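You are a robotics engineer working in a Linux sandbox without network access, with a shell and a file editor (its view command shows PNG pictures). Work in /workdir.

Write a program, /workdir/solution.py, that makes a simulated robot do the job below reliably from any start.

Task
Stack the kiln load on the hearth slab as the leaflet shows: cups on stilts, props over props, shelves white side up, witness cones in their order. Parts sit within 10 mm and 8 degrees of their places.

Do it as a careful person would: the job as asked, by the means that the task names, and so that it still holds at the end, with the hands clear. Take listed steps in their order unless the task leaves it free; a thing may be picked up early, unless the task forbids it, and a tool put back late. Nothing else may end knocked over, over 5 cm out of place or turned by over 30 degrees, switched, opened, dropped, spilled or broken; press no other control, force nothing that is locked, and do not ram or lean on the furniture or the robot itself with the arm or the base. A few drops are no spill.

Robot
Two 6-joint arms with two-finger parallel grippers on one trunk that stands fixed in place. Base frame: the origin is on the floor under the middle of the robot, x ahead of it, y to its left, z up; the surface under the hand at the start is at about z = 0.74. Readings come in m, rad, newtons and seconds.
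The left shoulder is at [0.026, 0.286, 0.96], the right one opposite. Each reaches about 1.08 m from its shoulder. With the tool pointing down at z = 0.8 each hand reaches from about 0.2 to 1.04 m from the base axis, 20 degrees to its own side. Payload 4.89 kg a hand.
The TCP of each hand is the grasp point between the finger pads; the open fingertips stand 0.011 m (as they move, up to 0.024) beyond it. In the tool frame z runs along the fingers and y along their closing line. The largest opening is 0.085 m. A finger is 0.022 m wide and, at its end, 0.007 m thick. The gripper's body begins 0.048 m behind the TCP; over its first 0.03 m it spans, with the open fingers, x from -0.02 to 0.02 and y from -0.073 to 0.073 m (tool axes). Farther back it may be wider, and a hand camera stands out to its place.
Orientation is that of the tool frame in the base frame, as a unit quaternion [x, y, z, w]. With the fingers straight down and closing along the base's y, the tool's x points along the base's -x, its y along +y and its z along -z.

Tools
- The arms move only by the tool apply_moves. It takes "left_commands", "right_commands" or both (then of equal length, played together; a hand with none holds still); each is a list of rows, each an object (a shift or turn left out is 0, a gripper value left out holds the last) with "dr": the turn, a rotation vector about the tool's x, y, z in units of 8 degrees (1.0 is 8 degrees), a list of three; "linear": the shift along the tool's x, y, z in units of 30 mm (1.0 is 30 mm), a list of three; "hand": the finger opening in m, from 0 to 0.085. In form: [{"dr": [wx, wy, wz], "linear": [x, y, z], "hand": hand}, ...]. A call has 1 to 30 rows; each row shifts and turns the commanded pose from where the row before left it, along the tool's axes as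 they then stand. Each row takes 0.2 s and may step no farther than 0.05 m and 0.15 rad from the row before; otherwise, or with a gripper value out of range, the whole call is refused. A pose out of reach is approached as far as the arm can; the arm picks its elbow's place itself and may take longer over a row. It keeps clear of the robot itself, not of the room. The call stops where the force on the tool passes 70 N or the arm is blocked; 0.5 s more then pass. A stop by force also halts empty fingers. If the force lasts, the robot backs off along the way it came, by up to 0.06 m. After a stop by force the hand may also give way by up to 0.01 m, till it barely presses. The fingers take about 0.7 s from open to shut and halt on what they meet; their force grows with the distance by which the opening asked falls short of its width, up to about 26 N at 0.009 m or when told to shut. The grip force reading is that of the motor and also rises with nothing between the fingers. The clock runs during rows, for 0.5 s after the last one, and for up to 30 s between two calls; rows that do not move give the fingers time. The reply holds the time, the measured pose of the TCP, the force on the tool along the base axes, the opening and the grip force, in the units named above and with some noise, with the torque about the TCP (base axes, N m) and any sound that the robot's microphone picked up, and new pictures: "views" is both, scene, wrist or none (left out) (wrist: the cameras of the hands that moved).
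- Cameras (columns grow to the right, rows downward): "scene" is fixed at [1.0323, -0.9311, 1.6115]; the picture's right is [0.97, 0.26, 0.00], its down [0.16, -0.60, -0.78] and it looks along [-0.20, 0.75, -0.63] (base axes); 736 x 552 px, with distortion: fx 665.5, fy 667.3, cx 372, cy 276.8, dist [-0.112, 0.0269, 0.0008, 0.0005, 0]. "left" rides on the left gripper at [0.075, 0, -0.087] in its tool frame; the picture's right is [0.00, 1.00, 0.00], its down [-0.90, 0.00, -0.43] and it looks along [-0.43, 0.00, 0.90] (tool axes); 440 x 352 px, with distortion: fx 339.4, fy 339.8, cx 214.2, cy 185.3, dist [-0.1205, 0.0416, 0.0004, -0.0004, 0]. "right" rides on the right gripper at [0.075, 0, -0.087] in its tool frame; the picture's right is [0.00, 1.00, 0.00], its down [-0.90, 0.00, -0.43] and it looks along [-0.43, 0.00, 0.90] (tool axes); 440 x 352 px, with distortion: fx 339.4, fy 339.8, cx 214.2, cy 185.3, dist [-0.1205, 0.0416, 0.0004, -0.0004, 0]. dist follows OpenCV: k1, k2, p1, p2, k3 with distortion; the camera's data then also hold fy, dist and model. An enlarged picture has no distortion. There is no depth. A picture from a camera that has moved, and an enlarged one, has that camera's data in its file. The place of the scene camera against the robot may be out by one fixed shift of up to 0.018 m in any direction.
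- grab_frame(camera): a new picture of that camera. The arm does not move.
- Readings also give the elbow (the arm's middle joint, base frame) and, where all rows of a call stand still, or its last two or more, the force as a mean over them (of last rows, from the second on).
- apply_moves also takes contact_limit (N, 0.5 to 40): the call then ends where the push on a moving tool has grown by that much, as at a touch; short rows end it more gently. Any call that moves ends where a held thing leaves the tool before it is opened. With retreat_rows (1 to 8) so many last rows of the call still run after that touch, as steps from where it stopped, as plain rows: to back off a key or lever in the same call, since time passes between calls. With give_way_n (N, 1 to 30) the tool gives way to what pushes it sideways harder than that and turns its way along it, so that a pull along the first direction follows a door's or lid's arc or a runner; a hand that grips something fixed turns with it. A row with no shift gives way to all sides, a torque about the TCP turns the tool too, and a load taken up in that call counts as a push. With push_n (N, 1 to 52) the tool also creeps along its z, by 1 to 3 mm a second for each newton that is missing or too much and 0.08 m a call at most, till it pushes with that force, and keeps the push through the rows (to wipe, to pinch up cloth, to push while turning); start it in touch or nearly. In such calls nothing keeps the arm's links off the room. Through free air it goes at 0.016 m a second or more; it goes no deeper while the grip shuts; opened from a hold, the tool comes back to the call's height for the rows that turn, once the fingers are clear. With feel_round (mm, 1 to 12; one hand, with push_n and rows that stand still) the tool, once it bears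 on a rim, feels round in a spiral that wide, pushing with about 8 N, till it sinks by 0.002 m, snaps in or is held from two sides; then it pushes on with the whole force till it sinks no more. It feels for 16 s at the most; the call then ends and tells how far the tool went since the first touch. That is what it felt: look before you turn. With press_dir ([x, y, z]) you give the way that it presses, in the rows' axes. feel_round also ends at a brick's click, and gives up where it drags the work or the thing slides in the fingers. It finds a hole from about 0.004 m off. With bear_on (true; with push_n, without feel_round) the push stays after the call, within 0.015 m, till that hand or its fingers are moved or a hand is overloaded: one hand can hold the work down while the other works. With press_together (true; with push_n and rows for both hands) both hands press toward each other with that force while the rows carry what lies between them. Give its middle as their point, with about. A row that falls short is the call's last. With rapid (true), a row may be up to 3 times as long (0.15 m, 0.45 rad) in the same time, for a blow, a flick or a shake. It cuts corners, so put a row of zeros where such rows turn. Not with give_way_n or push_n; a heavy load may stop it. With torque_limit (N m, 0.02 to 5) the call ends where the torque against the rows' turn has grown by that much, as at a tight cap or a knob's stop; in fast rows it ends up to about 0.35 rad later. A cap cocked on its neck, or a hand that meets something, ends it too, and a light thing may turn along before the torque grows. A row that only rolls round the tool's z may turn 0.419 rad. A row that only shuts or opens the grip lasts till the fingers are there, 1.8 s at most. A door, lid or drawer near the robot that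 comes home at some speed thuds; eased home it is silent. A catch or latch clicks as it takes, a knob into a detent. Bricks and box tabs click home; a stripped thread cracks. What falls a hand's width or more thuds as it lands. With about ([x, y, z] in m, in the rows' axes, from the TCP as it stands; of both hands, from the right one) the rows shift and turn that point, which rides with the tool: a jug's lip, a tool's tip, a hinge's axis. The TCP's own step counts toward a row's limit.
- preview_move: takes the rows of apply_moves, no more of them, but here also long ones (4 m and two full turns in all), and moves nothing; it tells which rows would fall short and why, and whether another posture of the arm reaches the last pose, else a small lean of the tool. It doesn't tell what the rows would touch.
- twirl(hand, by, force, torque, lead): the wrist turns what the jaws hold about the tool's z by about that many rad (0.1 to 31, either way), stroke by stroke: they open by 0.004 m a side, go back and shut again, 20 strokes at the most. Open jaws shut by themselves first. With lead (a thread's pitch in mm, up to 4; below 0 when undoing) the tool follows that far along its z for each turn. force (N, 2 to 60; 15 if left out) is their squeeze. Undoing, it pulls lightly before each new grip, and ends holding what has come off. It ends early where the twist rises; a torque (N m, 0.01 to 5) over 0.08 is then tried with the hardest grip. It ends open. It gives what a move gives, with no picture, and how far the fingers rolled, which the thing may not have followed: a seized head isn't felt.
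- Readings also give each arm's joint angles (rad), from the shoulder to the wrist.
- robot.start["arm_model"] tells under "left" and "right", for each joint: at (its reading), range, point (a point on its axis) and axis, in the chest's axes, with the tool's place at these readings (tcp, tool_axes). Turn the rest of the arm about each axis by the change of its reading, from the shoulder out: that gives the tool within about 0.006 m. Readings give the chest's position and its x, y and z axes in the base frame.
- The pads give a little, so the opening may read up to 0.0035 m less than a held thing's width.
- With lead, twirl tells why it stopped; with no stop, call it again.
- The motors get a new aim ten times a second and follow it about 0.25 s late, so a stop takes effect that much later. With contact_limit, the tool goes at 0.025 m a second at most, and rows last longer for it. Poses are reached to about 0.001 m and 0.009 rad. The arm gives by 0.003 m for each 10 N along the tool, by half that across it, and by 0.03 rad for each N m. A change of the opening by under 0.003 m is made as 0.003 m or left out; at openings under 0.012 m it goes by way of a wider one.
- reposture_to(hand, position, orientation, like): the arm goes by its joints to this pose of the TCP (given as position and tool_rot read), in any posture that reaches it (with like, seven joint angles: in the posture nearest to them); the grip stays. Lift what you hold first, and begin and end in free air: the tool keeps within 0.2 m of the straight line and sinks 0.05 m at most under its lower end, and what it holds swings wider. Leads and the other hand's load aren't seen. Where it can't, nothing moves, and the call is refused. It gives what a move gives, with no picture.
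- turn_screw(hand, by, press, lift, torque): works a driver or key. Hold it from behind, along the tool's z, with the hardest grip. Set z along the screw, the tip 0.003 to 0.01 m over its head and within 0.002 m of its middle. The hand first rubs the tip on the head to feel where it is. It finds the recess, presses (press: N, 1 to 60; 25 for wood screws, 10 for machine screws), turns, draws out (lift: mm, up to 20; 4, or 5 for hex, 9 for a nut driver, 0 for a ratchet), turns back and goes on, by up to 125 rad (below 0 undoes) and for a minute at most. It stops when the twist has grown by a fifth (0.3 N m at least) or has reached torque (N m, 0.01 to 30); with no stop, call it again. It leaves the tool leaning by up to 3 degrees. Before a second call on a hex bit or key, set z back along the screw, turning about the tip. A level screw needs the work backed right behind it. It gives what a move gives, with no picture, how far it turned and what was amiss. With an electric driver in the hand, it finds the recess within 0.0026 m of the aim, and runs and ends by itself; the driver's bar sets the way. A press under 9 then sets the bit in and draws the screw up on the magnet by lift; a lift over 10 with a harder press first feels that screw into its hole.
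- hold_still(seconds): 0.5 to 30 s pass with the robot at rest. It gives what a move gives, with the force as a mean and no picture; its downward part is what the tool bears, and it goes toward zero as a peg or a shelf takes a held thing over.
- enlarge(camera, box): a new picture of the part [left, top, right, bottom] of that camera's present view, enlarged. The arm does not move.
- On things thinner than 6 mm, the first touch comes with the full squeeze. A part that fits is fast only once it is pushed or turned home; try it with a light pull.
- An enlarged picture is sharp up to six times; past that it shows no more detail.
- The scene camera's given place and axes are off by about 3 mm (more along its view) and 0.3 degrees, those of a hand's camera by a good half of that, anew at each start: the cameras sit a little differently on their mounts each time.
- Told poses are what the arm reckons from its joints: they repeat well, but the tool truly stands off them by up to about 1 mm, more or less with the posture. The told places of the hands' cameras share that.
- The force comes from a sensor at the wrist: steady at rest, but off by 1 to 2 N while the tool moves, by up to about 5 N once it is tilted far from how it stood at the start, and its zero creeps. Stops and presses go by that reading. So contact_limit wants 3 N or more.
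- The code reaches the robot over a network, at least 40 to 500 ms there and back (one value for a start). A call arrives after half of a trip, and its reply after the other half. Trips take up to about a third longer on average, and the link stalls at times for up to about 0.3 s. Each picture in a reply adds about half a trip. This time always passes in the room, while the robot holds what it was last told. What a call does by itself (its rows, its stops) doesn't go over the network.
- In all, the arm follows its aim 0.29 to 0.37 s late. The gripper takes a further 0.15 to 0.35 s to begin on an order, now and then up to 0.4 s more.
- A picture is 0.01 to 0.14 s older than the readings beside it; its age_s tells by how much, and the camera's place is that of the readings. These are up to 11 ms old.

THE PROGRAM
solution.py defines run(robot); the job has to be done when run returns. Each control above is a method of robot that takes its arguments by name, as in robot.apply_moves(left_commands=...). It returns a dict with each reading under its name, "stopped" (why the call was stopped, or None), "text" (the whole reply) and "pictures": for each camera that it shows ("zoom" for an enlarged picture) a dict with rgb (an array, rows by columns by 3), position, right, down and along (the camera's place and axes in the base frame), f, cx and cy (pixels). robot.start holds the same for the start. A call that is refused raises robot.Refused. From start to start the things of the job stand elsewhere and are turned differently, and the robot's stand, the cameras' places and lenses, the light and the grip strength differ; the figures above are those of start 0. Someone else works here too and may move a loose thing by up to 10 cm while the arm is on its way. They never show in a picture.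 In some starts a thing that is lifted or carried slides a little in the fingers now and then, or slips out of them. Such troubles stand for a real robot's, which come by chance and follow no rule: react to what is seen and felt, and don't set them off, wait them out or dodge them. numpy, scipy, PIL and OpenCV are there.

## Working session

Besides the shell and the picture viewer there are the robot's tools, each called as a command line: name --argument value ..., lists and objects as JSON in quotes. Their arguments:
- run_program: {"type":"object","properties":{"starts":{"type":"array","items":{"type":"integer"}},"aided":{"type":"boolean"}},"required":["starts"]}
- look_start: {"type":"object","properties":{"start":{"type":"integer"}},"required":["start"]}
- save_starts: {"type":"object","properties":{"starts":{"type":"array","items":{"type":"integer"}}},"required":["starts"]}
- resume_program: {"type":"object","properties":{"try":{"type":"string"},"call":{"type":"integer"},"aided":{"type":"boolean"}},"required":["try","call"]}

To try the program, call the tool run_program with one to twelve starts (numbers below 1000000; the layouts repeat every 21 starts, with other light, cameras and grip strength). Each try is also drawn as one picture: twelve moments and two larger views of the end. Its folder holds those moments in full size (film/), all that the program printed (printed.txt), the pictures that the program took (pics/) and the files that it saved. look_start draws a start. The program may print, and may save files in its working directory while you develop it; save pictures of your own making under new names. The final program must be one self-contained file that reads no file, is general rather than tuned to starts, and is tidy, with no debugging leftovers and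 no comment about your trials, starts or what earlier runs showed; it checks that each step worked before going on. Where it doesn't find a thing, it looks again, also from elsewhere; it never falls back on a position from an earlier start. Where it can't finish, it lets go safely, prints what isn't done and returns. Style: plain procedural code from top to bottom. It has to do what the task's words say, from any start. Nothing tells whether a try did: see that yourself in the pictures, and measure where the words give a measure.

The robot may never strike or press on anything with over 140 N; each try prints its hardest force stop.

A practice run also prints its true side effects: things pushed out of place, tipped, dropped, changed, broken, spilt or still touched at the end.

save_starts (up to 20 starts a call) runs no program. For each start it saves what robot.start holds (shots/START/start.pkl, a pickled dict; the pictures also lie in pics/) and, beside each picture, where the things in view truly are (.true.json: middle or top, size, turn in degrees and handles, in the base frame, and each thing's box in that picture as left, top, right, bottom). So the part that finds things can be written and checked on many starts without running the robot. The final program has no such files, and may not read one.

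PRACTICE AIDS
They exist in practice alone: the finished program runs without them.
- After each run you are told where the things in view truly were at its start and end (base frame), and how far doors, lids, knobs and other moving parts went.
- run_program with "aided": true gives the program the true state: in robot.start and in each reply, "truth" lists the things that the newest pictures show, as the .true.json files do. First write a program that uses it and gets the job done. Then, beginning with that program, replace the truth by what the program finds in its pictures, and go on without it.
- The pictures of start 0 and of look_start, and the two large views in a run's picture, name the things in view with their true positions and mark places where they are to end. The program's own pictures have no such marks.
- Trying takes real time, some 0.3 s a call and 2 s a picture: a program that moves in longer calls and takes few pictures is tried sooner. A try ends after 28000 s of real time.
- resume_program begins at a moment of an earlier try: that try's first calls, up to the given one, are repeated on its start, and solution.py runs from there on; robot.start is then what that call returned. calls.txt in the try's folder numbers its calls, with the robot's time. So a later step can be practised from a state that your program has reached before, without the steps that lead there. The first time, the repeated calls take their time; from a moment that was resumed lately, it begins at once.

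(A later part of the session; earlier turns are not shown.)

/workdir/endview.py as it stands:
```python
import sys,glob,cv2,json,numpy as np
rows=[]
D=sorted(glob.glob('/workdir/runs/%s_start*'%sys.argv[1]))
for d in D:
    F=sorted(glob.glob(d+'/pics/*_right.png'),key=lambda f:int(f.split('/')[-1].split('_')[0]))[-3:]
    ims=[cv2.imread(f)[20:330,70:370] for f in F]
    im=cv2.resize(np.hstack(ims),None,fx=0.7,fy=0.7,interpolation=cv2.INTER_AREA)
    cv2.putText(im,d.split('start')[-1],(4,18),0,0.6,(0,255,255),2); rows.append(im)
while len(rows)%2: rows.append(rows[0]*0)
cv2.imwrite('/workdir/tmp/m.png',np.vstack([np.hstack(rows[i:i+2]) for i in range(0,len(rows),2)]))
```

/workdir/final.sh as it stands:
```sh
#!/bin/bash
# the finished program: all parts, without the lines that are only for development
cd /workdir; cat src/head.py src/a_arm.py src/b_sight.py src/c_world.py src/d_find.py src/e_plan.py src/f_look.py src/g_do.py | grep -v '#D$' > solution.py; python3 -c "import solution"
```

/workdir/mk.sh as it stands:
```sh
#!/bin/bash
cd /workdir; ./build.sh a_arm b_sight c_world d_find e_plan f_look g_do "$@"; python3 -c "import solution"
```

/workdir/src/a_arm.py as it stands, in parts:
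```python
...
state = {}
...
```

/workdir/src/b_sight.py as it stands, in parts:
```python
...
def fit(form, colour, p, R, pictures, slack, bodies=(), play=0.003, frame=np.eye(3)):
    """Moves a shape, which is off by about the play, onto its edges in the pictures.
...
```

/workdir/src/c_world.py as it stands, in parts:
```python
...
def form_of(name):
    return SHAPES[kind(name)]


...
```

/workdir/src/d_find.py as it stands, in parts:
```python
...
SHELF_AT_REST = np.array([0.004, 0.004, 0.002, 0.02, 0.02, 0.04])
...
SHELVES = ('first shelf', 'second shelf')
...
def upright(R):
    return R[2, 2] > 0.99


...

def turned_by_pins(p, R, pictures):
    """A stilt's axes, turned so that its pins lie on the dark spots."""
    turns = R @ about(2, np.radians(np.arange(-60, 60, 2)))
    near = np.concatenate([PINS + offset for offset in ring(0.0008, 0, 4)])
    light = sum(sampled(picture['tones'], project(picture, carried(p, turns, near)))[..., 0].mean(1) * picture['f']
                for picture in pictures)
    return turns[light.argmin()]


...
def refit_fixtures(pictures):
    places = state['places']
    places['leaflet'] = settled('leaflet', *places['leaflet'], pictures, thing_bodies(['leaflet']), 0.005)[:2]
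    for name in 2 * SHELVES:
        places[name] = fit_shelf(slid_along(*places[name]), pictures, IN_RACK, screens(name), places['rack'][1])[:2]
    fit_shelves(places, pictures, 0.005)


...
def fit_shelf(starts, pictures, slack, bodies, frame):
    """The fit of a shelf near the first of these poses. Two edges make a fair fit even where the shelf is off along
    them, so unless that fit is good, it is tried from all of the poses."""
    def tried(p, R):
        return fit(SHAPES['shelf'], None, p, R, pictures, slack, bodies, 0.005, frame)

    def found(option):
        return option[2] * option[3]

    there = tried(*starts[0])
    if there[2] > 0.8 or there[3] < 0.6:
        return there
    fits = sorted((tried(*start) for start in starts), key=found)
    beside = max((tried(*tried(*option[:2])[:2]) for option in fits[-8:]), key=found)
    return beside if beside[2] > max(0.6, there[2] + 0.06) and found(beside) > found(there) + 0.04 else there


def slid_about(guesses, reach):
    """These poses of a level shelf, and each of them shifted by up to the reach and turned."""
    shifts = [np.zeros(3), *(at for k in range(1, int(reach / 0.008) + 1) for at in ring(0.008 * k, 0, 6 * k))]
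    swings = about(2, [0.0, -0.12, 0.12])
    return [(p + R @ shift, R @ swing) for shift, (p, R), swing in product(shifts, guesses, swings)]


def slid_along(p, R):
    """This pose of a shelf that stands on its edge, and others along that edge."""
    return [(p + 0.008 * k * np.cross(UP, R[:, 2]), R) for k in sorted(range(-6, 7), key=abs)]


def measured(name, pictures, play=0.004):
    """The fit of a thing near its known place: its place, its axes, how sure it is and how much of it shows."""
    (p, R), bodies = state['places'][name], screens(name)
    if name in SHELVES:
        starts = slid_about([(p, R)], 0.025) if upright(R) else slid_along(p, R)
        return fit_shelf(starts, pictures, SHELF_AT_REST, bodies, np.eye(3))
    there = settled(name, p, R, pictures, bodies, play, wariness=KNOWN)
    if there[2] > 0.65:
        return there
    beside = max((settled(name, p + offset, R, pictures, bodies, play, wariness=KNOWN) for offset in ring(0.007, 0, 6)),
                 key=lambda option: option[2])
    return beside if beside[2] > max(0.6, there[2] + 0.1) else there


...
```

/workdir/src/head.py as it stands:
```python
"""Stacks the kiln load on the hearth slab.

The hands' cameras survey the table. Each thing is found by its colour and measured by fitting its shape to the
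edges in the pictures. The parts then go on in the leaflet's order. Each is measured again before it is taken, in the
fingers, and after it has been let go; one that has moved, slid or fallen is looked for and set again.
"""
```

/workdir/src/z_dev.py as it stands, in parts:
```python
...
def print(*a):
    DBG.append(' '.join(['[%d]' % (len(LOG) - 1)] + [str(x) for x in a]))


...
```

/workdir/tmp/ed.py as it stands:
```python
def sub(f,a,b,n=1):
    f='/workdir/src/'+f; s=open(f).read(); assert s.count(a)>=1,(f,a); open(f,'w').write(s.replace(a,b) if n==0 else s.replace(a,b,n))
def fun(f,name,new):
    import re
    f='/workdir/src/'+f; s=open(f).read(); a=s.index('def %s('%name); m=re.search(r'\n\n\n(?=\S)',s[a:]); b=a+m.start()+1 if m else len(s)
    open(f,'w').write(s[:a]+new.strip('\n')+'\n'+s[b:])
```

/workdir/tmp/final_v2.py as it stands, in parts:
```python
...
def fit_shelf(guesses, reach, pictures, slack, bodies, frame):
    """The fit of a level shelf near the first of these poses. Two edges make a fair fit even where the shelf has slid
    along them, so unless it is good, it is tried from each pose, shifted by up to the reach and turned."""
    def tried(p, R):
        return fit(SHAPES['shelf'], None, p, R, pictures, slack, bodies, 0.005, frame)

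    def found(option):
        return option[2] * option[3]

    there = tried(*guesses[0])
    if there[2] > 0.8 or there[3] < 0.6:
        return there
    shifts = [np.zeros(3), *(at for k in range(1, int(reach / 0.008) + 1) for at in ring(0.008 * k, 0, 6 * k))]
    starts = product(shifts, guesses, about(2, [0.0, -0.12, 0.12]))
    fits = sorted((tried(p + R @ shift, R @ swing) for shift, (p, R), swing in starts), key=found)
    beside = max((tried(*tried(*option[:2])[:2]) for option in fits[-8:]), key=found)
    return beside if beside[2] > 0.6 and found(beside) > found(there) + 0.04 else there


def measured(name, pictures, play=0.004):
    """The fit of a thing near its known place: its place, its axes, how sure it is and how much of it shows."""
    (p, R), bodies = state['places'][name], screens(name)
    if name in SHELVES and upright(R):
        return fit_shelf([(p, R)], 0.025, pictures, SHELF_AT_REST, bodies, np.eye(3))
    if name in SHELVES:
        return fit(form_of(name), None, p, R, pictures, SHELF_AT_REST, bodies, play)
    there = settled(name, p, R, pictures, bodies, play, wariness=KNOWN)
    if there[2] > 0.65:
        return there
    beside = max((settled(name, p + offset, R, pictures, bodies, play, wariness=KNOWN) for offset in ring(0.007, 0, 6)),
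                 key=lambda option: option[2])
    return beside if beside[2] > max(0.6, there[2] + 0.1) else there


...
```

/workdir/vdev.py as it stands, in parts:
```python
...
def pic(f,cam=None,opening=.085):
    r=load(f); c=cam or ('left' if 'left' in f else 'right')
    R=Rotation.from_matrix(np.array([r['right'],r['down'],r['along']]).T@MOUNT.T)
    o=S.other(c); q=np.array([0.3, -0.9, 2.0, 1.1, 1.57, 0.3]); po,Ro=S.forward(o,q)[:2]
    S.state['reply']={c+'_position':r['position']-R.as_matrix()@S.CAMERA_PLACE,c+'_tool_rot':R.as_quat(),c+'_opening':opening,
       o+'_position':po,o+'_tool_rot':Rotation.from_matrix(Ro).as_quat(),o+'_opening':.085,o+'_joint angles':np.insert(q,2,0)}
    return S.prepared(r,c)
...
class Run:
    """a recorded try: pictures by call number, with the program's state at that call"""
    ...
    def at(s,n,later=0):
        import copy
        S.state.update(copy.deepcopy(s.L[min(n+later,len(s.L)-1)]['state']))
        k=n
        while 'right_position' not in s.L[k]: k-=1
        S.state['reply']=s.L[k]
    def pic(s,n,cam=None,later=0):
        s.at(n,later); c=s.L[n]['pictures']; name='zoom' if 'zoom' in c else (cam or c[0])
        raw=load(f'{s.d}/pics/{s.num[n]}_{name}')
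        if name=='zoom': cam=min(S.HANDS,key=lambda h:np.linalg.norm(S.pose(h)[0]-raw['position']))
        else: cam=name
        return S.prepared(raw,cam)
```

```bash
cd /workdir; python3 - <<'E'
exec(open('tmp/ed.py').read())
sub('d_find.py','return beside if beside[2] > max(0.6, there[2] + 0.06) and found(beside) > found(there) + 0.04 else there','return beside if beside[2] > 0.6 and found(beside) > found(there) + 0.04 else there')
sub('d_find.py','''    if name in SHELVES:
        starts = slid_about([(p, R)], 0.025) if upright(R) else slid_along(p, R)
        return fit_shelf(starts, pictures, SHELF_AT_REST, bodies, np.eye(3))
''','''    if name in SHELVES and upright(R):
        return fit_shelf(slid_about([(p, R)], 0.025), pictures, SHELF_AT_REST, bodies, np.eye(3))
    if name in SHELVES:
        return fit(form_of(name), None, p, R, pictures, SHELF_AT_REST, bodies, play)
''')
E
./mk.sh z_dev; cat > tmp/rk.py <<'E'
from vdev import *
import time
np.set_printoptions(precision=1,suppress=True,linewidth=200)
rows=[]
for d in sorted(glob.glob('runs/04[2-9]_start*')+glob.glob('runs/05*_start*'))[PART::2]:
    run=d[5:]
    try: r=Run(run)
    except Exception: continue
    T=[np.array(t['centre']) for t in r.L[0].get('truth') or [] if 'shelf' in t['name']]
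    if len(T)<2 or r.L[0]['t']>1: continue
    def err(p,R): return min(np.linalg.norm(p+R[:,2]*0.0045-t) for t in T)*1000
    try:
        m=next(n for n,x in enumerate(r.L) if 'dish' in x['state'].get('places',{}))
        k=next(n for n,x in enumerate(r.L) if 'rack' in x['state'].get('places',{}))
        N=[n for n in range(1,k) if r.L[n].get('pictures')==['right']]
        P=[r.pic(n,'right',later=m-n) for n in N]
    except Exception as e: print(run,'skip',repr(e)[:50]); continue
    r.at(m); S.state['places']=dict(r.L[k]['state']['places']); S.state['places']['slab']=r.L[m]['state']['places']['slab']
    e0=[err(*r.L[m]['state']['places'][k]) for k in S.SHELVES]; t=time.time()
    S.refit_fixtures(P)
    e1=[err(*S.state['places'][k]) for k in S.SHELVES]
    rows.append((max(e1),run,np.array(e0),np.array(e1),round(time.time()-t)))
rows.sort(key=lambda r:-r[0]); print(len(rows))
for r in rows[:5]: print(r[1:])
E
(python3 -c "PART=0;exec(open('tmp/rk.py').read())" > tmp/o0.txt 2>&1 &  python3 -c "PART=1;exec(open('tmp/rk.py').read())" > tmp/o1.txt 2>&1; wait); cat tmp/o0.txt tmp/o1.txt
```

```text
42
('053_start264', array([3.4, 2.7]), array([3.6, 3. ]), 1)
('044_start150', array([2.1, 3.3]), array([2. , 3.1]), 2)
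('053_start260', array([2.3, 3.1]), array([2.3, 3.1]), 1)
('054_start270', array([3.3, 2.6]), array([3. , 2.3]), 1)
('043_start135', array([2.2, 2.4]), array([2.2, 2.9]), 11)
42
('054_start281', array([2., 3.]), array([2.1, 3.1]), 2)
('053_start261', array([2. , 2.9]), array([2., 3.]), 1)
('042_start133', array([2.7, 2.5]), array([2.9, 2.6]), 1)
('049_start143', array([2.8, 2.1]), array([2.8, 2.1]), 1)
('043_start138', array([2.8, 2.3]), array([2.8, 2.4]), 12)
```

```bash
cd /workdir; ./final.sh; awk 'length>120' solution.py; wc -l solution.py; grep -n "#D\|print(" solution.py; python3 -c "import solution"; cp solution.py tmp/final_v3.py
```

```text
2091 solution.py
2042:        print('Trouble:', trouble)
2071:    print('Not done: ' + ', '.join(to_do()) if to_do() else 'The load is stacked.')
```

run_program --starts '[300,301,302,303,304,305,306,307,308,309,310,311]'

```text
start 300: the program ran to its end; ended at 344 s after 65 calls; force stops 0; side effects: none; picture: runs/057_start300/film.png
truly, at the start (base frame, m): hearth slab middle [0.78, 0.004, 0.755], turned -43.0 degrees; tall kiln prop middle [0.626, 0.163, 0.772], turned -13.0 degrees; short kiln prop middle [0.651, 0.114, 0.765], turned 136.0 degrees; tall kiln prop middle [0.686, 0.347, 0.772], turned -56.0 degrees; short kiln prop middle [0.516, -0.085, 0.765], turned 43.0 degrees; tall kiln prop middle [0.741, 0.142, 0.772], turned 57.0 degrees; short kiln prop middle [0.675, 0.219, 0.765], turned -75.0 degrees; kiln stilt middle [0.532, -0.004, 0.746], turned 175.0 degrees; chalky espresso cup middle [0.566, 0.108, 0.761], turned 38.0 degrees; kiln stilt middle [0.569, 0.253, 0.746], turned -167.0 degrees; chalky espresso cup middle [0.52, 0.178, 0.761], turned -71.0 degrees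; kiln shelf middle [1.018, -0.108, 0.826], turned 135.0 degrees; kiln shelf middle [1.047, -0.146, 0.826], turned 135.0 degrees; cone holder middle [0.771, -0.209, 0.746], turned -112.0 degrees; witness cone middle [0.891, -0.12, 0.76], turned -68.0 degrees; witness cone middle [1.079, -0.209, 0.76], turned 57.0 degrees
truly, at the end (base frame, m): hearth slab middle [0.78, 0.004, 0.755], turned -43.0 degrees; tall kiln prop middle [0.626, 0.163, 0.772], turned -13.0 degrees; short kiln prop middle [0.651, 0.114, 0.765], turned 136.0 degrees; tall kiln prop middle [0.686, 0.347, 0.772], turned -56.0 degrees; short kiln prop middle [0.516, -0.085, 0.765], turned 43.0 degrees; tall kiln prop middle [0.741, 0.142, 0.772], turned 57.0 degrees; short kiln prop middle [0.675, 0.219, 0.765], turned -75.0 degrees; kiln stilt middle [0.753, 0.04, 0.776], turned -164.0 degrees; chalky espresso cup middle [0.566, 0.108, 0.761], turned 38.0 degrees; kiln stilt middle [0.714, 0.121, 0.746], turned -95.0 degrees; chalky espresso cup middle [0.52, 0.178, 0.761], turned -71.0 degrees; kiln shelf middle [1.018, -0.108, 0.826], turned 135.0 degrees; kiln shelf middle [1.047, -0.146, 0.826], turned 135.0 degrees; cone holder middle [0.771, -0.209, 0.746], turned -112.0 degrees; witness cone middle [0.891, -0.12, 0.76], turned -68.0 degrees; witness cone middle [1.079, -0.209, 0.76], turned 57.0 degrees
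Trouble: a move was stopped: stopped in row 18 (right hand): the held thing left the tool; the commanded pose is now the measured one
Trouble: no hand can get at the second stilt
Trouble: no hand can get at the second stilt
Trouble: no hand can get at the second stilt
Trouble: no hand can get at the second stilt
Trouble: no hand can get at the second stilt
Trouble: no hand can get at the second stilt
Trouble: no hand can get at the second stilt
Not done: second stilt, blue cup, green cup, first tall prop, second tall prop, third tall prop, first shelf, holder, yellow cone, pink cone, purple cone, first short prop, second short prop, third short prop, second shelf, dish

start 301: the program ran to its end; ended at 852 s after 288 calls; force stops 0; side effects: none; picture: runs/057_start301/film.png
truly, at the start (base frame, m): hearth slab middle [0.806, 0.029, 0.755], turned -45.0 degrees; tall kiln prop middle [0.695, 0.103, 0.772], turned -145.0 degrees; short kiln prop middle [0.723, -0.079, 0.765], turned -160.0 degrees; tall kiln prop middle [0.52, 0.139, 0.772], turned 48.0 degrees; short kiln prop middle [0.624, 0.024, 0.765], turned -161.0 degrees; tall kiln prop middle [0.636, 0.257, 0.772], turned 30.0 degrees; short kiln prop middle [0.767, 0.186, 0.765], turned -90.0 degrees; kiln stilt middle [0.591, 0.087, 0.746], turned 65.0 degrees; chalky espresso cup middle [0.59, 0.188, 0.761], turned 118.0 degrees; kiln stilt middle [0.712, 0.385, 0.746], turned 121.0 degrees; chalky espresso cup middle [0.636, -0.076, 0.761], turned -38.0 degrees; kiln shelf middle [1.002, -0.124, 0.826], turned 135.0 degrees; kiln shelf middle [1.033, -0.161, 0.826], turned 135.0 degrees; cone holder middle [0.672, -0.151, 0.746], turned -136.0 degrees; witness cone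 middle [0.95, -0.248, 0.76], turned 109.0 degrees; witness cone middle [0.728, 0.162, 0.76], turned 89.0 degrees
truly, at the end (base frame, m): hearth slab middle [0.806, 0.029, 0.755], turned -45.0 degrees; tall kiln prop middle [0.806, -0.054, 0.802], turned -160.0 degrees; short kiln prop middle [0.721, 0.027, 0.869], turned -161.0 degrees; tall kiln prop middle [0.722, 0.027, 0.802], turned 53.0 degrees; short kiln prop middle [0.806, -0.057, 0.869], turned -103.0 degrees; kiln stilt middle [0.842, 0.002, 0.776], turned 75.0 degrees; chalky espresso cup middle [0.842, 0.002, 0.804], turned 22.0 degrees; kiln shelf middle [0.807, 0.029, 0.839], turned -135.0 degrees; kiln shelf middle [0.806, 0.029, 0.898], turned -135.0 degrees; cone holder middle [0.797, 0.02, 0.85], turned -45.0 degrees; witness cone middle [0.794, 0.02, 0.868], turned 73.0 degrees; witness cone middle [0.818, 0.002, 0.868], turned -45.0 degrees; terracotta salt dish middle [0.799, 0.021, 0.914], turned -141.0 degrees
Trouble: the green cup has moved
The load is stacked.

start 302: the program ran to its end; ended at 888 s after 274 calls; force stops 0; side effects: none; picture: runs/057_start302/film.png
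truly, at the start (base frame, m): hearth slab middle [0.815, 0.066, 0.755], turned -43.0 degrees; tall kiln prop middle [0.695, -0.018, 0.772], turned -31.0 degrees; short kiln prop middle [0.685, 0.213, 0.765], turned 16.0 degrees; tall kiln prop middle [0.641, 0.184, 0.772], turned -143.0 degrees; short kiln prop middle [0.609, 0.266, 0.765], turned 43.0 degrees; tall kiln prop middle [0.575, 0.137, 0.772], turned 61.0 degrees; short kiln prop middle [0.709, 0.29, 0.765], turned 82.0 degrees; kiln stilt middle [0.484, 0.009, 0.746], turned -141.0 degrees; chalky espresso cup middle [0.631, 0.078, 0.761], turned 132.0 degrees; kiln stilt middle [0.749, 0.372, 0.746], turned -68.0 degrees; chalky espresso cup middle [0.559, 0.044, 0.761], turned 23.0 degrees; kiln shelf middle [1.024, -0.114, 0.826], turned 135.0 degrees; kiln shelf middle [1.058, -0.148, 0.826], turned 135.0 degrees; cone holder middle [0.589, -0.062, 0.746], turned -128.0 degrees; witness cone middle [0.902, -0.045, 0.76], turned -109.0 degrees; witness cone middle [0.777, -0.177, 0.76], turned -137.0 degrees
truly, at the end (base frame, m): hearth slab middle [0.815, 0.066, 0.755], turned -43.0 degrees; tall kiln prop middle [0.731, 0.062, 0.802], turned -35.0 degrees; short kiln prop middle [0.731, 0.062, 0.869], turned 39.0 degrees; tall kiln prop middle [0.819, -0.02, 0.802], turned 57.0 degrees; short kiln prop middle [0.815, -0.02, 0.869], turned 85.0 degrees; kiln stilt middle [0.853, 0.043, 0.776], turned -43.0 degrees; chalky espresso cup middle [0.851, 0.042, 0.804], turned 27.0 degrees; kiln shelf middle [0.815, 0.067, 0.839], turned -132.0 degrees; kiln shelf middle [0.814, 0.066, 0.898], turned -132.0 degrees; cone holder middle [0.808, 0.054, 0.85], turned -42.0 degrees; witness cone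 middle [0.81, 0.057, 0.868], turned -43.0 degrees; witness cone middle [0.83, 0.038, 0.868], turned -40.0 degrees; terracotta salt dish middle [0.808, 0.057, 0.914], turned -1.0 degrees
Trouble: the green cup is not where it was
The load is stacked.

start 303: the program ran to its end; ended at 836 s after 269 calls; force stops 0; side effects: none; picture: runs/057_start303/film.png
truly, at the start (base frame, m): hearth slab middle [0.775, 0.064, 0.755], turned -43.0 degrees; tall kiln prop middle [0.62, 0.164, 0.772], turned -143.0 degrees; short kiln prop middle [0.588, 0.292, 0.765], turned -40.0 degrees; tall kiln prop middle [0.719, 0.345, 0.772], turned -106.0 degrees; short kiln prop middle [0.419, 0.052, 0.765], turned 72.0 degrees; tall kiln prop middle [0.688, 0.19, 0.772], turned -83.0 degrees; short kiln prop middle [0.666, 0.373, 0.765], turned -44.0 degrees; kiln stilt middle [0.521, 0.106, 0.746], turned -119.0 degrees; chalky espresso cup middle [0.636, -0.01, 0.761], turned 37.0 degrees; kiln stilt middle [0.711, -0.082, 0.746], turned -86.0 degrees; chalky espresso cup middle [0.472, 0.188, 0.761], turned -147.0 degrees; kiln shelf middle [1.014, -0.116, 0.826], turned 0.0 degrees; kiln shelf middle [1.049, -0.15, 0.826], turned 0.0 degrees; cone holder middle [0.638, -0.126, 0.746], turned -92.0 degrees; witness cone middle [0.898, -0.139, 0.76], turned -95.0 degrees; witness cone middle [0.886, -0.045, 0.76], turned 80.0 degrees
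truly, at the end (base frame, m): hearth slab middle [0.775, 0.064, 0.755], turned -43.0 degrees; tall kiln prop middle [0.778, -0.02, 0.802], turned -137.0 degrees; short kiln prop middle [0.69, 0.06, 0.869], turned 68.0 degrees; tall kiln prop middle [0.69, 0.06, 0.802], turned -57.0 degrees; short kiln prop middle [0.777, -0.021, 0.869], turned -42.0 degrees; kiln stilt middle [0.812, 0.04, 0.776], turned -43.0 degrees; chalky espresso cup middle [0.812, 0.039, 0.804], turned -145.0 degrees; kiln shelf middle [0.774, 0.065, 0.839], turned -132.0 degrees; kiln shelf middle [0.775, 0.064, 0.898], turned -132.0 degrees; cone holder middle [0.765, 0.053, 0.85], turned -43.0 degrees; witness cone middle [0.767, 0.055, 0.868], turned -42.0 degrees; witness cone middle [0.783, 0.036, 0.868], turned 77.0 degrees; terracotta salt dish middle [0.768, 0.056, 0.914], turned 98.0 degrees
The load is stacked.

start 304: the program ran to its end; ended at 803 s after 269 calls; force stops 0; side effects: none; picture: runs/057_start304/film.png
truly, at the start (base frame, m): hearth slab middle [0.796, 0.033, 0.755], turned -50.0 degrees; tall kiln prop middle [0.628, 0.132, 0.772], turned -115.0 degrees; short kiln prop middle [0.692, 0.163, 0.765], turned 148.0 degrees; tall kiln prop middle [0.683, 0.221, 0.772], turned 37.0 degrees; short kiln prop middle [0.475, 0.08, 0.765], turned -61.0 degrees; tall kiln prop middle [0.723, 0.316, 0.772], turned 152.0 degrees; short kiln prop middle [0.558, 0.129, 0.765], turned 19.0 degrees; kiln stilt middle [0.65, -0.02, 0.746], turned 18.0 degrees; chalky espresso cup middle [0.538, -0.022, 0.761], turned 79.0 degrees; kiln stilt middle [0.604, 0.218, 0.746], turned 169.0 degrees; chalky espresso cup middle [0.633, 0.35, 0.761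], turned 163.0 degrees; kiln shelf middle [0.942, -0.061, 0.826], turned 135.0 degrees; kiln shelf middle [0.97, -0.099, 0.826], turned 135.0 degrees; cone holder middle [0.735, -0.245, 0.746], turned 88.0 degrees; witness cone middle [0.623, -0.117, 0.76], turned -129.0 degrees; witness cone middle [0.649, -0.141, 0.76], turned 179.0 degrees
truly, at the end (base frame, m): hearth slab middle [0.796, 0.033, 0.755], turned -50.0 degrees; tall kiln prop middle [0.79, -0.052, 0.802], turned -112.0 degrees; short kiln prop middle [0.789, -0.052, 0.869], turned 145.0 degrees; tall kiln prop middle [0.712, 0.041, 0.802], turned 37.0 degrees; short kiln prop middle [0.711, 0.04, 0.869], turned 23.0 degrees; kiln stilt middle [0.83, 0.005, 0.776], turned 71.0 degrees; chalky espresso cup middle [0.829, 0.006, 0.804], turned 162.0 degrees; kiln shelf middle [0.794, 0.033, 0.839], turned -140.0 degrees; kiln shelf middle [0.794, 0.033, 0.898], turned -140.0 degrees; cone holder middle [0.788, 0.025, 0.85], turned -49.0 degrees; witness cone middle [0.806, 0.003, 0.868], turned -169.0 degrees; terracotta salt dish middle [0.788, 0.027, 0.914], turned 57.0 degrees
The load is stacked.

start 305: the program ran to its end; ended at 852 s after 292 calls; force stops 0; side effects: none; picture: runs/057_start305/film.png
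truly, at the start (base frame, m): hearth slab middle [0.82, 0.041, 0.755], turned -44.0 degrees; tall kiln prop middle [0.749, 0.187, 0.772], turned 94.0 degrees; short kiln prop middle [0.651, 0.085, 0.765], turned 141.0 degrees; tall kiln prop middle [0.959, -0.03, 0.772], turned 12.0 degrees; short kiln prop middle [0.519, 0.069, 0.765], turned -23.0 degrees; tall kiln prop middle [0.616, 0.193, 0.772], turned 121.0 degrees; short kiln prop middle [0.558, -0.092, 0.765], turned 164.0 degrees; kiln stilt middle [0.425, 0.06, 0.746], turned -68.0 degrees; chalky espresso cup middle [0.717, -0.186, 0.761], turned -113.0 degrees; kiln stilt middle [0.722, 0.3, 0.746], turned 180.0 degrees; chalky espresso cup middle [0.688, 0.382, 0.761], turned 89.0 degrees; kiln shelf middle [0.99, -0.146, 0.826], turned 135.0 degrees; kiln shelf middle [1.027, -0.176, 0.826], turned 135.0 degrees; cone holder middle [0.626, -0.016, 0.746], turned -37.0 degrees; witness cone middle [0.67, -0.074, 0.76], turned -82.0 degrees; witness cone middle [0.876, -0.299, 0.76], turned -102.0 degrees
truly, at the end (base frame, m): hearth slab middle [0.82, 0.041, 0.755], turned -44.0 degrees; tall kiln prop middle [0.821, -0.045, 0.802], turned 87.0 degrees; short kiln prop middle [0.821, -0.044, 0.869], turned 145.0 degrees; tall kiln prop middle [0.862, 0.084, 0.802], turned 4.0 degrees; short kiln prop middle [0.733, 0.039, 0.869], turned -28.0 degrees; tall kiln prop middle [0.734, 0.038, 0.802], turned 76.0 degrees; kiln stilt middle [0.856, 0.015, 0.776], turned -160.0 degrees; chalky espresso cup middle [0.855, 0.015, 0.804], turned 87.0 degrees; kiln shelf middle [0.821, 0.041, 0.839], turned -134.0 degrees; kiln shelf middle [0.819, 0.041, 0.898], turned -133.0 degrees; cone holder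 middle [0.812, 0.031, 0.85], turned -44.0 degrees; witness cone middle [0.814, 0.033, 0.868], turned -44.0 degrees; witness cone middle [0.833, 0.015, 0.868], turned -44.0 degrees; terracotta salt dish middle [0.813, 0.032, 0.914], turned 48.0 degrees
Trouble: a move was stopped: stopped in row 1 (right hand): the held thing left the tool; the commanded pose is now the measured one
Trouble: the cone did not meet the holder
Trouble: a move was stopped: stopped in row 5 (right hand): the held thing left the tool; the commanded pose is now the measured one
The load is stacked.

start 306: the program ran to its end; ended at 794 s after 276 calls; force stops 0; side effects: none; picture: runs/057_start306/film.png
truly, at the start (base frame, m): hearth slab middle [0.795, 0.059, 0.755], turned -31.0 degrees; tall kiln prop middle [0.734, 0.32, 0.772], turned 137.0 degrees; short kiln prop middle [0.462, 0.157, 0.765], turned -154.0 degrees; tall kiln prop middle [0.588, 0.143, 0.772], turned -44.0 degrees; short kiln prop middle [0.611, 0.255, 0.765], turned -170.0 degrees; tall kiln prop middle [0.735, 0.398, 0.772], turned -28.0 degrees; short kiln prop middle [0.611, 0.337, 0.765], turned -93.0 degrees; kiln stilt middle [0.583, 0.206, 0.746], turned 49.0 degrees; chalky espresso cup middle [0.557, -0.057, 0.761], turned 158.0 degrees; kiln stilt middle [0.504, 0.067, 0.746], turned -1.0 degrees; chalky espresso cup middle [0.68, -0.105, 0.761], turned 28.0 degrees; kiln shelf middle [1.022, -0.139, 0.826], turned 0.0 degrees; kiln shelf middle [1.054, -0.175, 0.826], turned 0.0 degrees; cone holder middle [0.748, -0.319, 0.746], turned 38.0 degrees; witness cone middle [0.886, -0.106, 0.76], turned 93.0 degrees; witness cone middle [0.606, -0.165, 0.76], turned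 150.0 degrees
truly, at the end (base frame, m): hearth slab middle [0.795, 0.059, 0.755], turned -31.0 degrees; short kiln prop middle [0.816, -0.024, 0.869], turned -150.0 degrees; tall kiln prop middle [0.712, 0.038, 0.802], turned -21.0 degrees; tall kiln prop middle [0.815, -0.024, 0.802], turned -28.0 degrees; short kiln prop middle [0.713, 0.038, 0.869], turned -97.0 degrees; kiln stilt middle [0.761, 0.087, 0.776], turned 93.0 degrees; kiln stilt middle [0.835, 0.041, 0.776], turned 88.0 degrees; chalky espresso cup middle [0.835, 0.041, 0.804], turned 38.0 degrees; kiln shelf middle [0.795, 0.059, 0.839], turned -121.0 degrees; kiln shelf middle [0.794, 0.06, 0.898], turned -121.0 degrees; cone holder middle [0.791, 0.049, 0.85], turned -31.0 degrees; witness cone middle [0.792, 0.047, 0.868], turned -150.0 degrees; witness cone middle [0.815, 0.033, 0.868], turned -151.0 degrees; terracotta salt dish middle [0.79, 0.05, 0.914], turned 78.0 degrees
Trouble: the green cup is not where it was
The load is stacked.

start 307: the program ran to its end; ended at 939 s after 373 calls; force stops 0; side effects: none; picture: runs/057_start307/film.png
truly, at the start (base frame, m): hearth slab middle [0.803, 0.031, 0.755], turned -45.0 degrees; tall kiln prop middle [0.667, -0.008, 0.772], turned -81.0 degrees; short kiln prop middle [0.521, 0.012, 0.765], turned 91.0 degrees; tall kiln prop middle [0.703, 0.26, 0.772], turned -110.0 degrees; short kiln prop middle [0.511, 0.181, 0.765], turned 31.0 degrees; tall kiln prop middle [0.596, 0.085, 0.772], turned 26.0 degrees; short kiln prop middle [0.663, 0.308, 0.765], turned 74.0 degrees; kiln stilt middle [0.569, -0.053, 0.746], turned 179.0 degrees; chalky espresso cup middle [0.626, -0.103, 0.761], turned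 -22.0 degrees; kiln stilt middle [0.667, 0.128, 0.746], turned 13.0 degrees; chalky espresso cup middle [0.488, -0.079, 0.761], turned 114.0 degrees; kiln shelf middle [1.012, -0.15, 0.826], turned 0.0 degrees; kiln shelf middle [1.055, -0.173, 0.826], turned 0.0 degrees; cone holder middle [0.625, 0.201, 0.746], turned 175.0 degrees; witness cone middle [0.928, -0.073, 0.76], turned -43.0 degrees; witness cone middle [0.803, -0.275, 0.76], turned -136.0 degrees
truly, at the end (base frame, m): hearth slab middle [0.803, 0.031, 0.755], turned -45.0 degrees; tall kiln prop middle [0.717, 0.032, 0.802], turned -85.0 degrees; short kiln prop middle [0.717, 0.032, 0.869], turned 86.0 degrees; tall kiln prop middle [0.802, -0.053, 0.802], turned 74.0 degrees; short kiln prop middle [0.801, -0.053, 0.869], turned 77.0 degrees; kiln stilt middle [0.837, 0.005, 0.776], turned 74.0 degrees; chalky espresso cup middle [0.834, 0.005, 0.804], turned 179.0 degrees; kiln shelf middle [0.803, 0.031, 0.839], turned -136.0 degrees; kiln shelf middle [0.801, 0.032, 0.898], turned -135.0 degrees; cone holder middle [0.794, 0.022, 0.85], turned -46.0 degrees; witness cone middle [0.792, 0.022, 0.868], turned 74.0 degrees; witness cone middle [0.815, 0.005, 0.868], turned -45.0 degrees; terracotta salt dish middle [0.794, 0.024, 0.914], turned 76.0 degrees
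Trouble: the cone does not go into its socket
Trouble: the cone does not go into its socket
The load is stacked.

start 308: the program ran to its end; ended at 919 s after 299 calls; force stops 0; side effects: none; picture: runs/057_start308/film.png
truly, at the start (base frame, m): hearth slab middle [0.806, 0.028, 0.755], turned -45.0 degrees; tall kiln prop middle [0.667, -0.028, 0.772], turned -44.0 degrees; short kiln prop middle [0.748, 0.305, 0.765], turned 108.0 degrees; tall kiln prop middle [0.7, 0.238, 0.772], turned -103.0 degrees; short kiln prop middle [0.481, 0.144, 0.765], turned -165.0 degrees; tall kiln prop middle [0.508, 0.185, 0.772], turned -43.0 degrees; short kiln prop middle [0.68, 0.177, 0.765], turned 148.0 degrees; kiln stilt middle [0.654, -0.113, 0.746], turned 68.0 degrees; chalky espresso cup middle [0.614, 0.193, 0.761], turned -143.0 degrees; kiln stilt middle [0.579, -0.078, 0.746], turned 135.0 degrees; chalky espresso cup middle [0.635, 0.11, 0.761], turned 43.0 degrees; kiln shelf middle [1.006, -0.155, 0.826], turned 135.0 degrees; kiln shelf middle [1.037, -0.192, 0.826], turned 135.0 degrees; cone holder middle [0.725, -0.092, 0.746], turned -54.0 degrees; witness cone middle [0.62, -0.153, 0.76], turned -129.0 degrees; witness cone middle [0.674, -0.163, 0.76], turned 15.0 degrees
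truly, at the end (base frame, m): hearth slab middle [0.806, 0.028, 0.755], turned -45.0 degrees; tall kiln prop middle [0.806, -0.056, 0.802], turned -48.0 degrees; short kiln prop middle [0.807, -0.057, 0.869], turned 113.0 degrees; tall kiln prop middle [0.722, 0.029, 0.802], turned -94.0 degrees; short kiln prop middle [0.72, 0.027, 0.869], turned -172.0 degrees; kiln stilt middle [0.842, 0.003, 0.776], turned -166.0 degrees; chalky espresso cup middle [0.841, 0.003, 0.804], turned 59.0 degrees; kiln shelf middle [0.805, 0.028, 0.839], turned -135.0 degrees; kiln shelf middle [0.806, 0.03, 0.898], turned -135.0 degrees; cone holder middle [0.797, 0.019, 0.85], turned -45.0 degrees; witness cone middle [0.798, 0.018, 0.868], turned -165.0 degrees; witness cone middle [0.816, -0.002, 0.868], turned -167.0 degrees; terracotta salt dish middle [0.798, 0.021, 0.914], turned -13.0 degrees
Trouble: the right arm fell short
The load is stacked.

start 309: the program ran to its end; ended at 838 s after 274 calls; force stops 0; side effects: none; picture: runs/057_start309/film.png
truly, at the start (base frame, m): hearth slab middle [0.807, 0.013, 0.755], turned -45.0 degrees; tall kiln prop middle [0.633, -0.116, 0.772], turned 50.0 degrees; short kiln prop middle [0.739, -0.163, 0.765], turned 155.0 degrees; tall kiln prop middle [0.552, 0.258, 0.772], turned 50.0 degrees; short kiln prop middle [0.646, 0.138, 0.765], turned 107.0 degrees; tall kiln prop middle [0.583, 0.124, 0.772], turned 9.0 degrees; short kiln prop middle [0.618, 0.294, 0.765], turned 143.0 degrees; kiln stilt middle [0.76, 0.159, 0.746], turned -167.0 degrees; chalky espresso cup middle [0.508, 0.085, 0.761], turned -14.0 degrees; kiln stilt middle [0.573, 0.047, 0.746], turned 57.0 degrees; chalky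 espresso cup middle [0.703, 0.421, 0.761], turned 154.0 degrees; kiln shelf middle [1.022, -0.121, 0.826], turned 135.0 degrees; kiln shelf middle [1.053, -0.158, 0.826], turned 135.0 degrees; cone holder middle [0.603, -0.042, 0.746], turned 103.0 degrees; witness cone middle [0.939, -0.186, 0.76], turned 128.0 degrees; witness cone middle [0.87, -0.332, 0.76], turned 178.0 degrees
truly, at the end (base frame, m): hearth slab middle [0.807, 0.013, 0.755], turned -45.0 degrees; tall kiln prop middle [0.808, -0.072, 0.802], turned 47.0 degrees; short kiln prop middle [0.807, -0.071, 0.869], turned 152.0 degrees; short kiln prop middle [0.722, 0.014, 0.869], turned 106.0 degrees; tall kiln prop middle [0.723, 0.014, 0.802], turned 6.0 degrees; kiln stilt middle [0.843, -0.012, 0.776], turned -47.0 degrees; chalky espresso cup middle [0.844, -0.012, 0.804], turned 159.0 degrees; kiln shelf middle [0.805, 0.012, 0.839], turned -135.0 degrees; kiln shelf middle [0.806, 0.012, 0.898], turned -135.0 degrees; cone holder middle [0.799, 0.005, 0.85], turned -45.0 degrees; witness cone middle [0.797, 0.006, 0.868], turned 77.0 degrees; witness cone middle [0.819, -0.016, 0.868], turned -164.0 degrees; terracotta salt dish middle [0.799, 0.005, 0.914], turned -111.0 degrees
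The load is stacked.

start 310: the program ran to its end; ended at 966 s after 298 calls; force stops 0; side effects: none; picture: runs/057_start310/film.png
truly, at the start (base frame, m): hearth slab middle [0.751, 0.006, 0.755], turned -136.0 degrees; tall kiln prop middle [0.627, 0.302, 0.772], turned 139.0 degrees; short kiln prop middle [0.659, 0.366, 0.765], turned -138.0 degrees; tall kiln prop middle [0.776, 0.377, 0.772], turned 140.0 degrees; short kiln prop middle [0.619, 0.071, 0.765], turned -124.0 degrees; tall kiln prop middle [0.644, 0.251, 0.772], turned -113.0 degrees; short kiln prop middle [0.492, 0.117, 0.765], turned 101.0 degrees; kiln stilt middle [0.612, 0.195, 0.746], turned 149.0 degrees; chalky espresso cup middle [0.542, -0.099, 0.761], turned 33.0 degrees; kiln stilt middle [0.593, 0.128, 0.746], turned -61.0 degrees; chalky espresso cup middle [0.713, 0.202, 0.761], turned -152.0 degrees; kiln shelf middle [1.032, -0.14, 0.826], turned 0.0 degrees; kiln shelf middle [1.056, -0.182, 0.826], turned 0.0 degrees; cone holder middle [0.701, -0.214, 0.746], turned -42.0 degrees; witness cone middle [0.817, -0.213, 0.76], turned 38.0 degrees; witness cone middle [0.761, -0.152, 0.76], turned 71.0 degrees
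truly, at the end (base frame, m): hearth slab middle [0.751, 0.006, 0.755], turned -136.0 degrees; tall kiln prop middle [0.667, 0.005, 0.802], turned 125.0 degrees; short kiln prop middle [0.667, 0.005, 0.869], turned -138.0 degrees; tall kiln prop middle [0.795, -0.037, 0.802], turned 157.0 degrees; short kiln prop middle [0.793, -0.037, 0.869], turned -120.0 degrees; tall kiln prop middle [0.753, 0.091, 0.802], turned -114.0 degrees; short kiln prop middle [0.752, 0.091, 0.869], turned 105.0 degrees; kiln stilt middle [0.727, -0.031, 0.776], turned -16.0 degrees; chalky espresso cup middle [0.727, -0.031, 0.804], turned -155.0 degrees; kiln shelf middle [0.752, 0.006, 0.839], turned -135.0 degrees; kiln shelf middle [0.751, 0.006, 0.898], turned -135.0 degrees; cone holder middle [0.748, 0.013, 0.85], turned -137.0 degrees; witness cone middle [0.729, -0.003, 0.868], turned -17.0 degrees; terracotta salt dish middle [0.745, 0.011, 0.914], turned 24.0 degrees
The load is stacked.

start 311: the program ran to its end; ended at 916 s after 284 calls; force stops 0; side effects: none; picture: runs/057_start311/film.png
truly, at the start (base frame, m): hearth slab middle [0.806, 0.029, 0.755], turned -45.0 degrees; tall kiln prop middle [0.631, -0.094, 0.772], turned -150.0 degrees; short kiln prop middle [0.682, 0.154, 0.765], turned 26.0 degrees; tall kiln prop middle [0.55, 0.219, 0.772], turned 169.0 degrees; short kiln prop middle [0.659, -0.022, 0.765], turned 59.0 degrees; tall kiln prop middle [0.777, 0.359, 0.772], turned -108.0 degrees; short kiln prop middle [0.647, 0.226, 0.765], turned 155.0 degrees; kiln stilt middle [0.566, -0.029, 0.746], turned 28.0 degrees; chalky espresso cup middle [0.6, 0.051, 0.761], turned 67.0 degrees; kiln stilt middle [0.488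, 0.154, 0.746], turned 106.0 degrees; chalky espresso cup middle [0.674, 0.384, 0.761], turned 172.0 degrees; kiln shelf middle [0.976, -0.079, 0.826], turned 135.0 degrees; kiln shelf middle [1.0, -0.121, 0.826], turned 135.0 degrees; cone holder middle [0.703, -0.166, 0.746], turned 39.0 degrees; witness cone middle [0.812, -0.217, 0.76], turned -104.0 degrees; witness cone middle [0.496, 0.048, 0.76], turned -114.0 degrees
truly, at the end (base frame, m): hearth slab middle [0.806, 0.029, 0.755], turned -45.0 degrees; tall kiln prop middle [0.807, -0.057, 0.802], turned -153.0 degrees; tall kiln prop middle [0.722, 0.029, 0.802], turned 165.0 degrees; short kiln prop middle [0.721, 0.028, 0.869], turned 59.0 degrees; short kiln prop middle [0.806, -0.056, 0.869], turned 129.0 degrees; kiln stilt middle [0.842, 0.003, 0.776], turned -165.0 degrees; chalky espresso cup middle [0.842, 0.001, 0.804], turned 169.0 degrees; kiln shelf middle [0.806, 0.029, 0.839], turned -135.0 degrees; kiln shelf middle [0.806, 0.029, 0.898], turned -135.0 degrees; cone holder middle [0.799, 0.018, 0.85], turned -44.0 degrees; witness cone middle [0.797, 0.019, 0.868], turned 76.0 degrees; witness cone middle [0.82, 0.002, 0.868], turned -44.0 degrees; terracotta salt dish middle [0.798, 0.022, 0.914], turned -126.0 degrees
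Trouble: the way to the first tall prop is not free
The load is stacked.
```

```bash
cd /workdir; python3 endview.py 057; python3 midview.py 057; cat meas.py; cat res.sh
```

```text
import sys,numpy as np
# lines: start | slab x y yaw | kind x y z [yaw]; ...   (mm, degrees; kinds T S st cup sh h c d)
P=[(0,60.5),(-60,-60),(60,-60)];ST=[(-43.5,7.5),(43.5,7.5)]
G={'T':(P,802,0),'S':(P,869,0),'st':(ST,776,120),'cup':(ST,804,0),'s1':([(0,0)],839,90),'s2':([(0,0)],898,90),'h':([(0,-11.5)],850,360),'c':([(x,-11.5) for x in(-27,0,27)],868,120),'d':([(0,-10)],914,0)}
for l in sys.stdin:
    if not l.strip(): continue
    s,slab,rest=l.split('|'); x,y,a=map(float,slab.split()); c,n=np.cos(np.radians(a)),np.sin(np.radians(a)); worst=(0,''); wa=(0,''); N=0
    for it in rest.split(';'):
        k,*v=it.split(); v=list(map(float,v)); d=np.array([c*(v[0]-x)+n*(v[1]-y),-n*(v[0]-x)+c*(v[1]-y)]); spots,z,per=G[k]; N+=1
        e=np.hypot(min(np.linalg.norm(d-p) for p in spots),v[2]-z); worst=max(worst,(round(float(e),1),k))
        if per: wa=max(wa,(abs((v[3]-a+per/2)%per-per/2),k))
    print(s,N,'parts in view; worst',worst,'mm',wa,'deg')
#!/bin/bash
# res.sh run call : builds a solution that resumes with the state logged at that call
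cd /workdir; ./mk.sh z_dev $3; python3 - "$@" <<'P'
import sys,pickle,zlib,base64,glob
d=glob.glob('/workdir/runs/%s*'%sys.argv[1])[0]; L=pickle.load(open(d+'/log.pkl','rb')); st=L[min(int(sys.argv[2])+1,len(L)-1)]['state']
st.setdefault('unknown',[]); st.setdefault('lost',{}); st.setdefault('riders',{}); st.setdefault('shunned',{'left':[],'right':[]}); st.setdefault('lens',{}); st.setdefault('table end',0.141)
s=open('solution.py').read().replace('RESUME = None','RESUME = %r'%base64.b64encode(zlib.compress(pickle.dumps(st,2))).decode())
open('solution.py','w').write(s); print(d,list(st['held']),len(st['places']))
P
```

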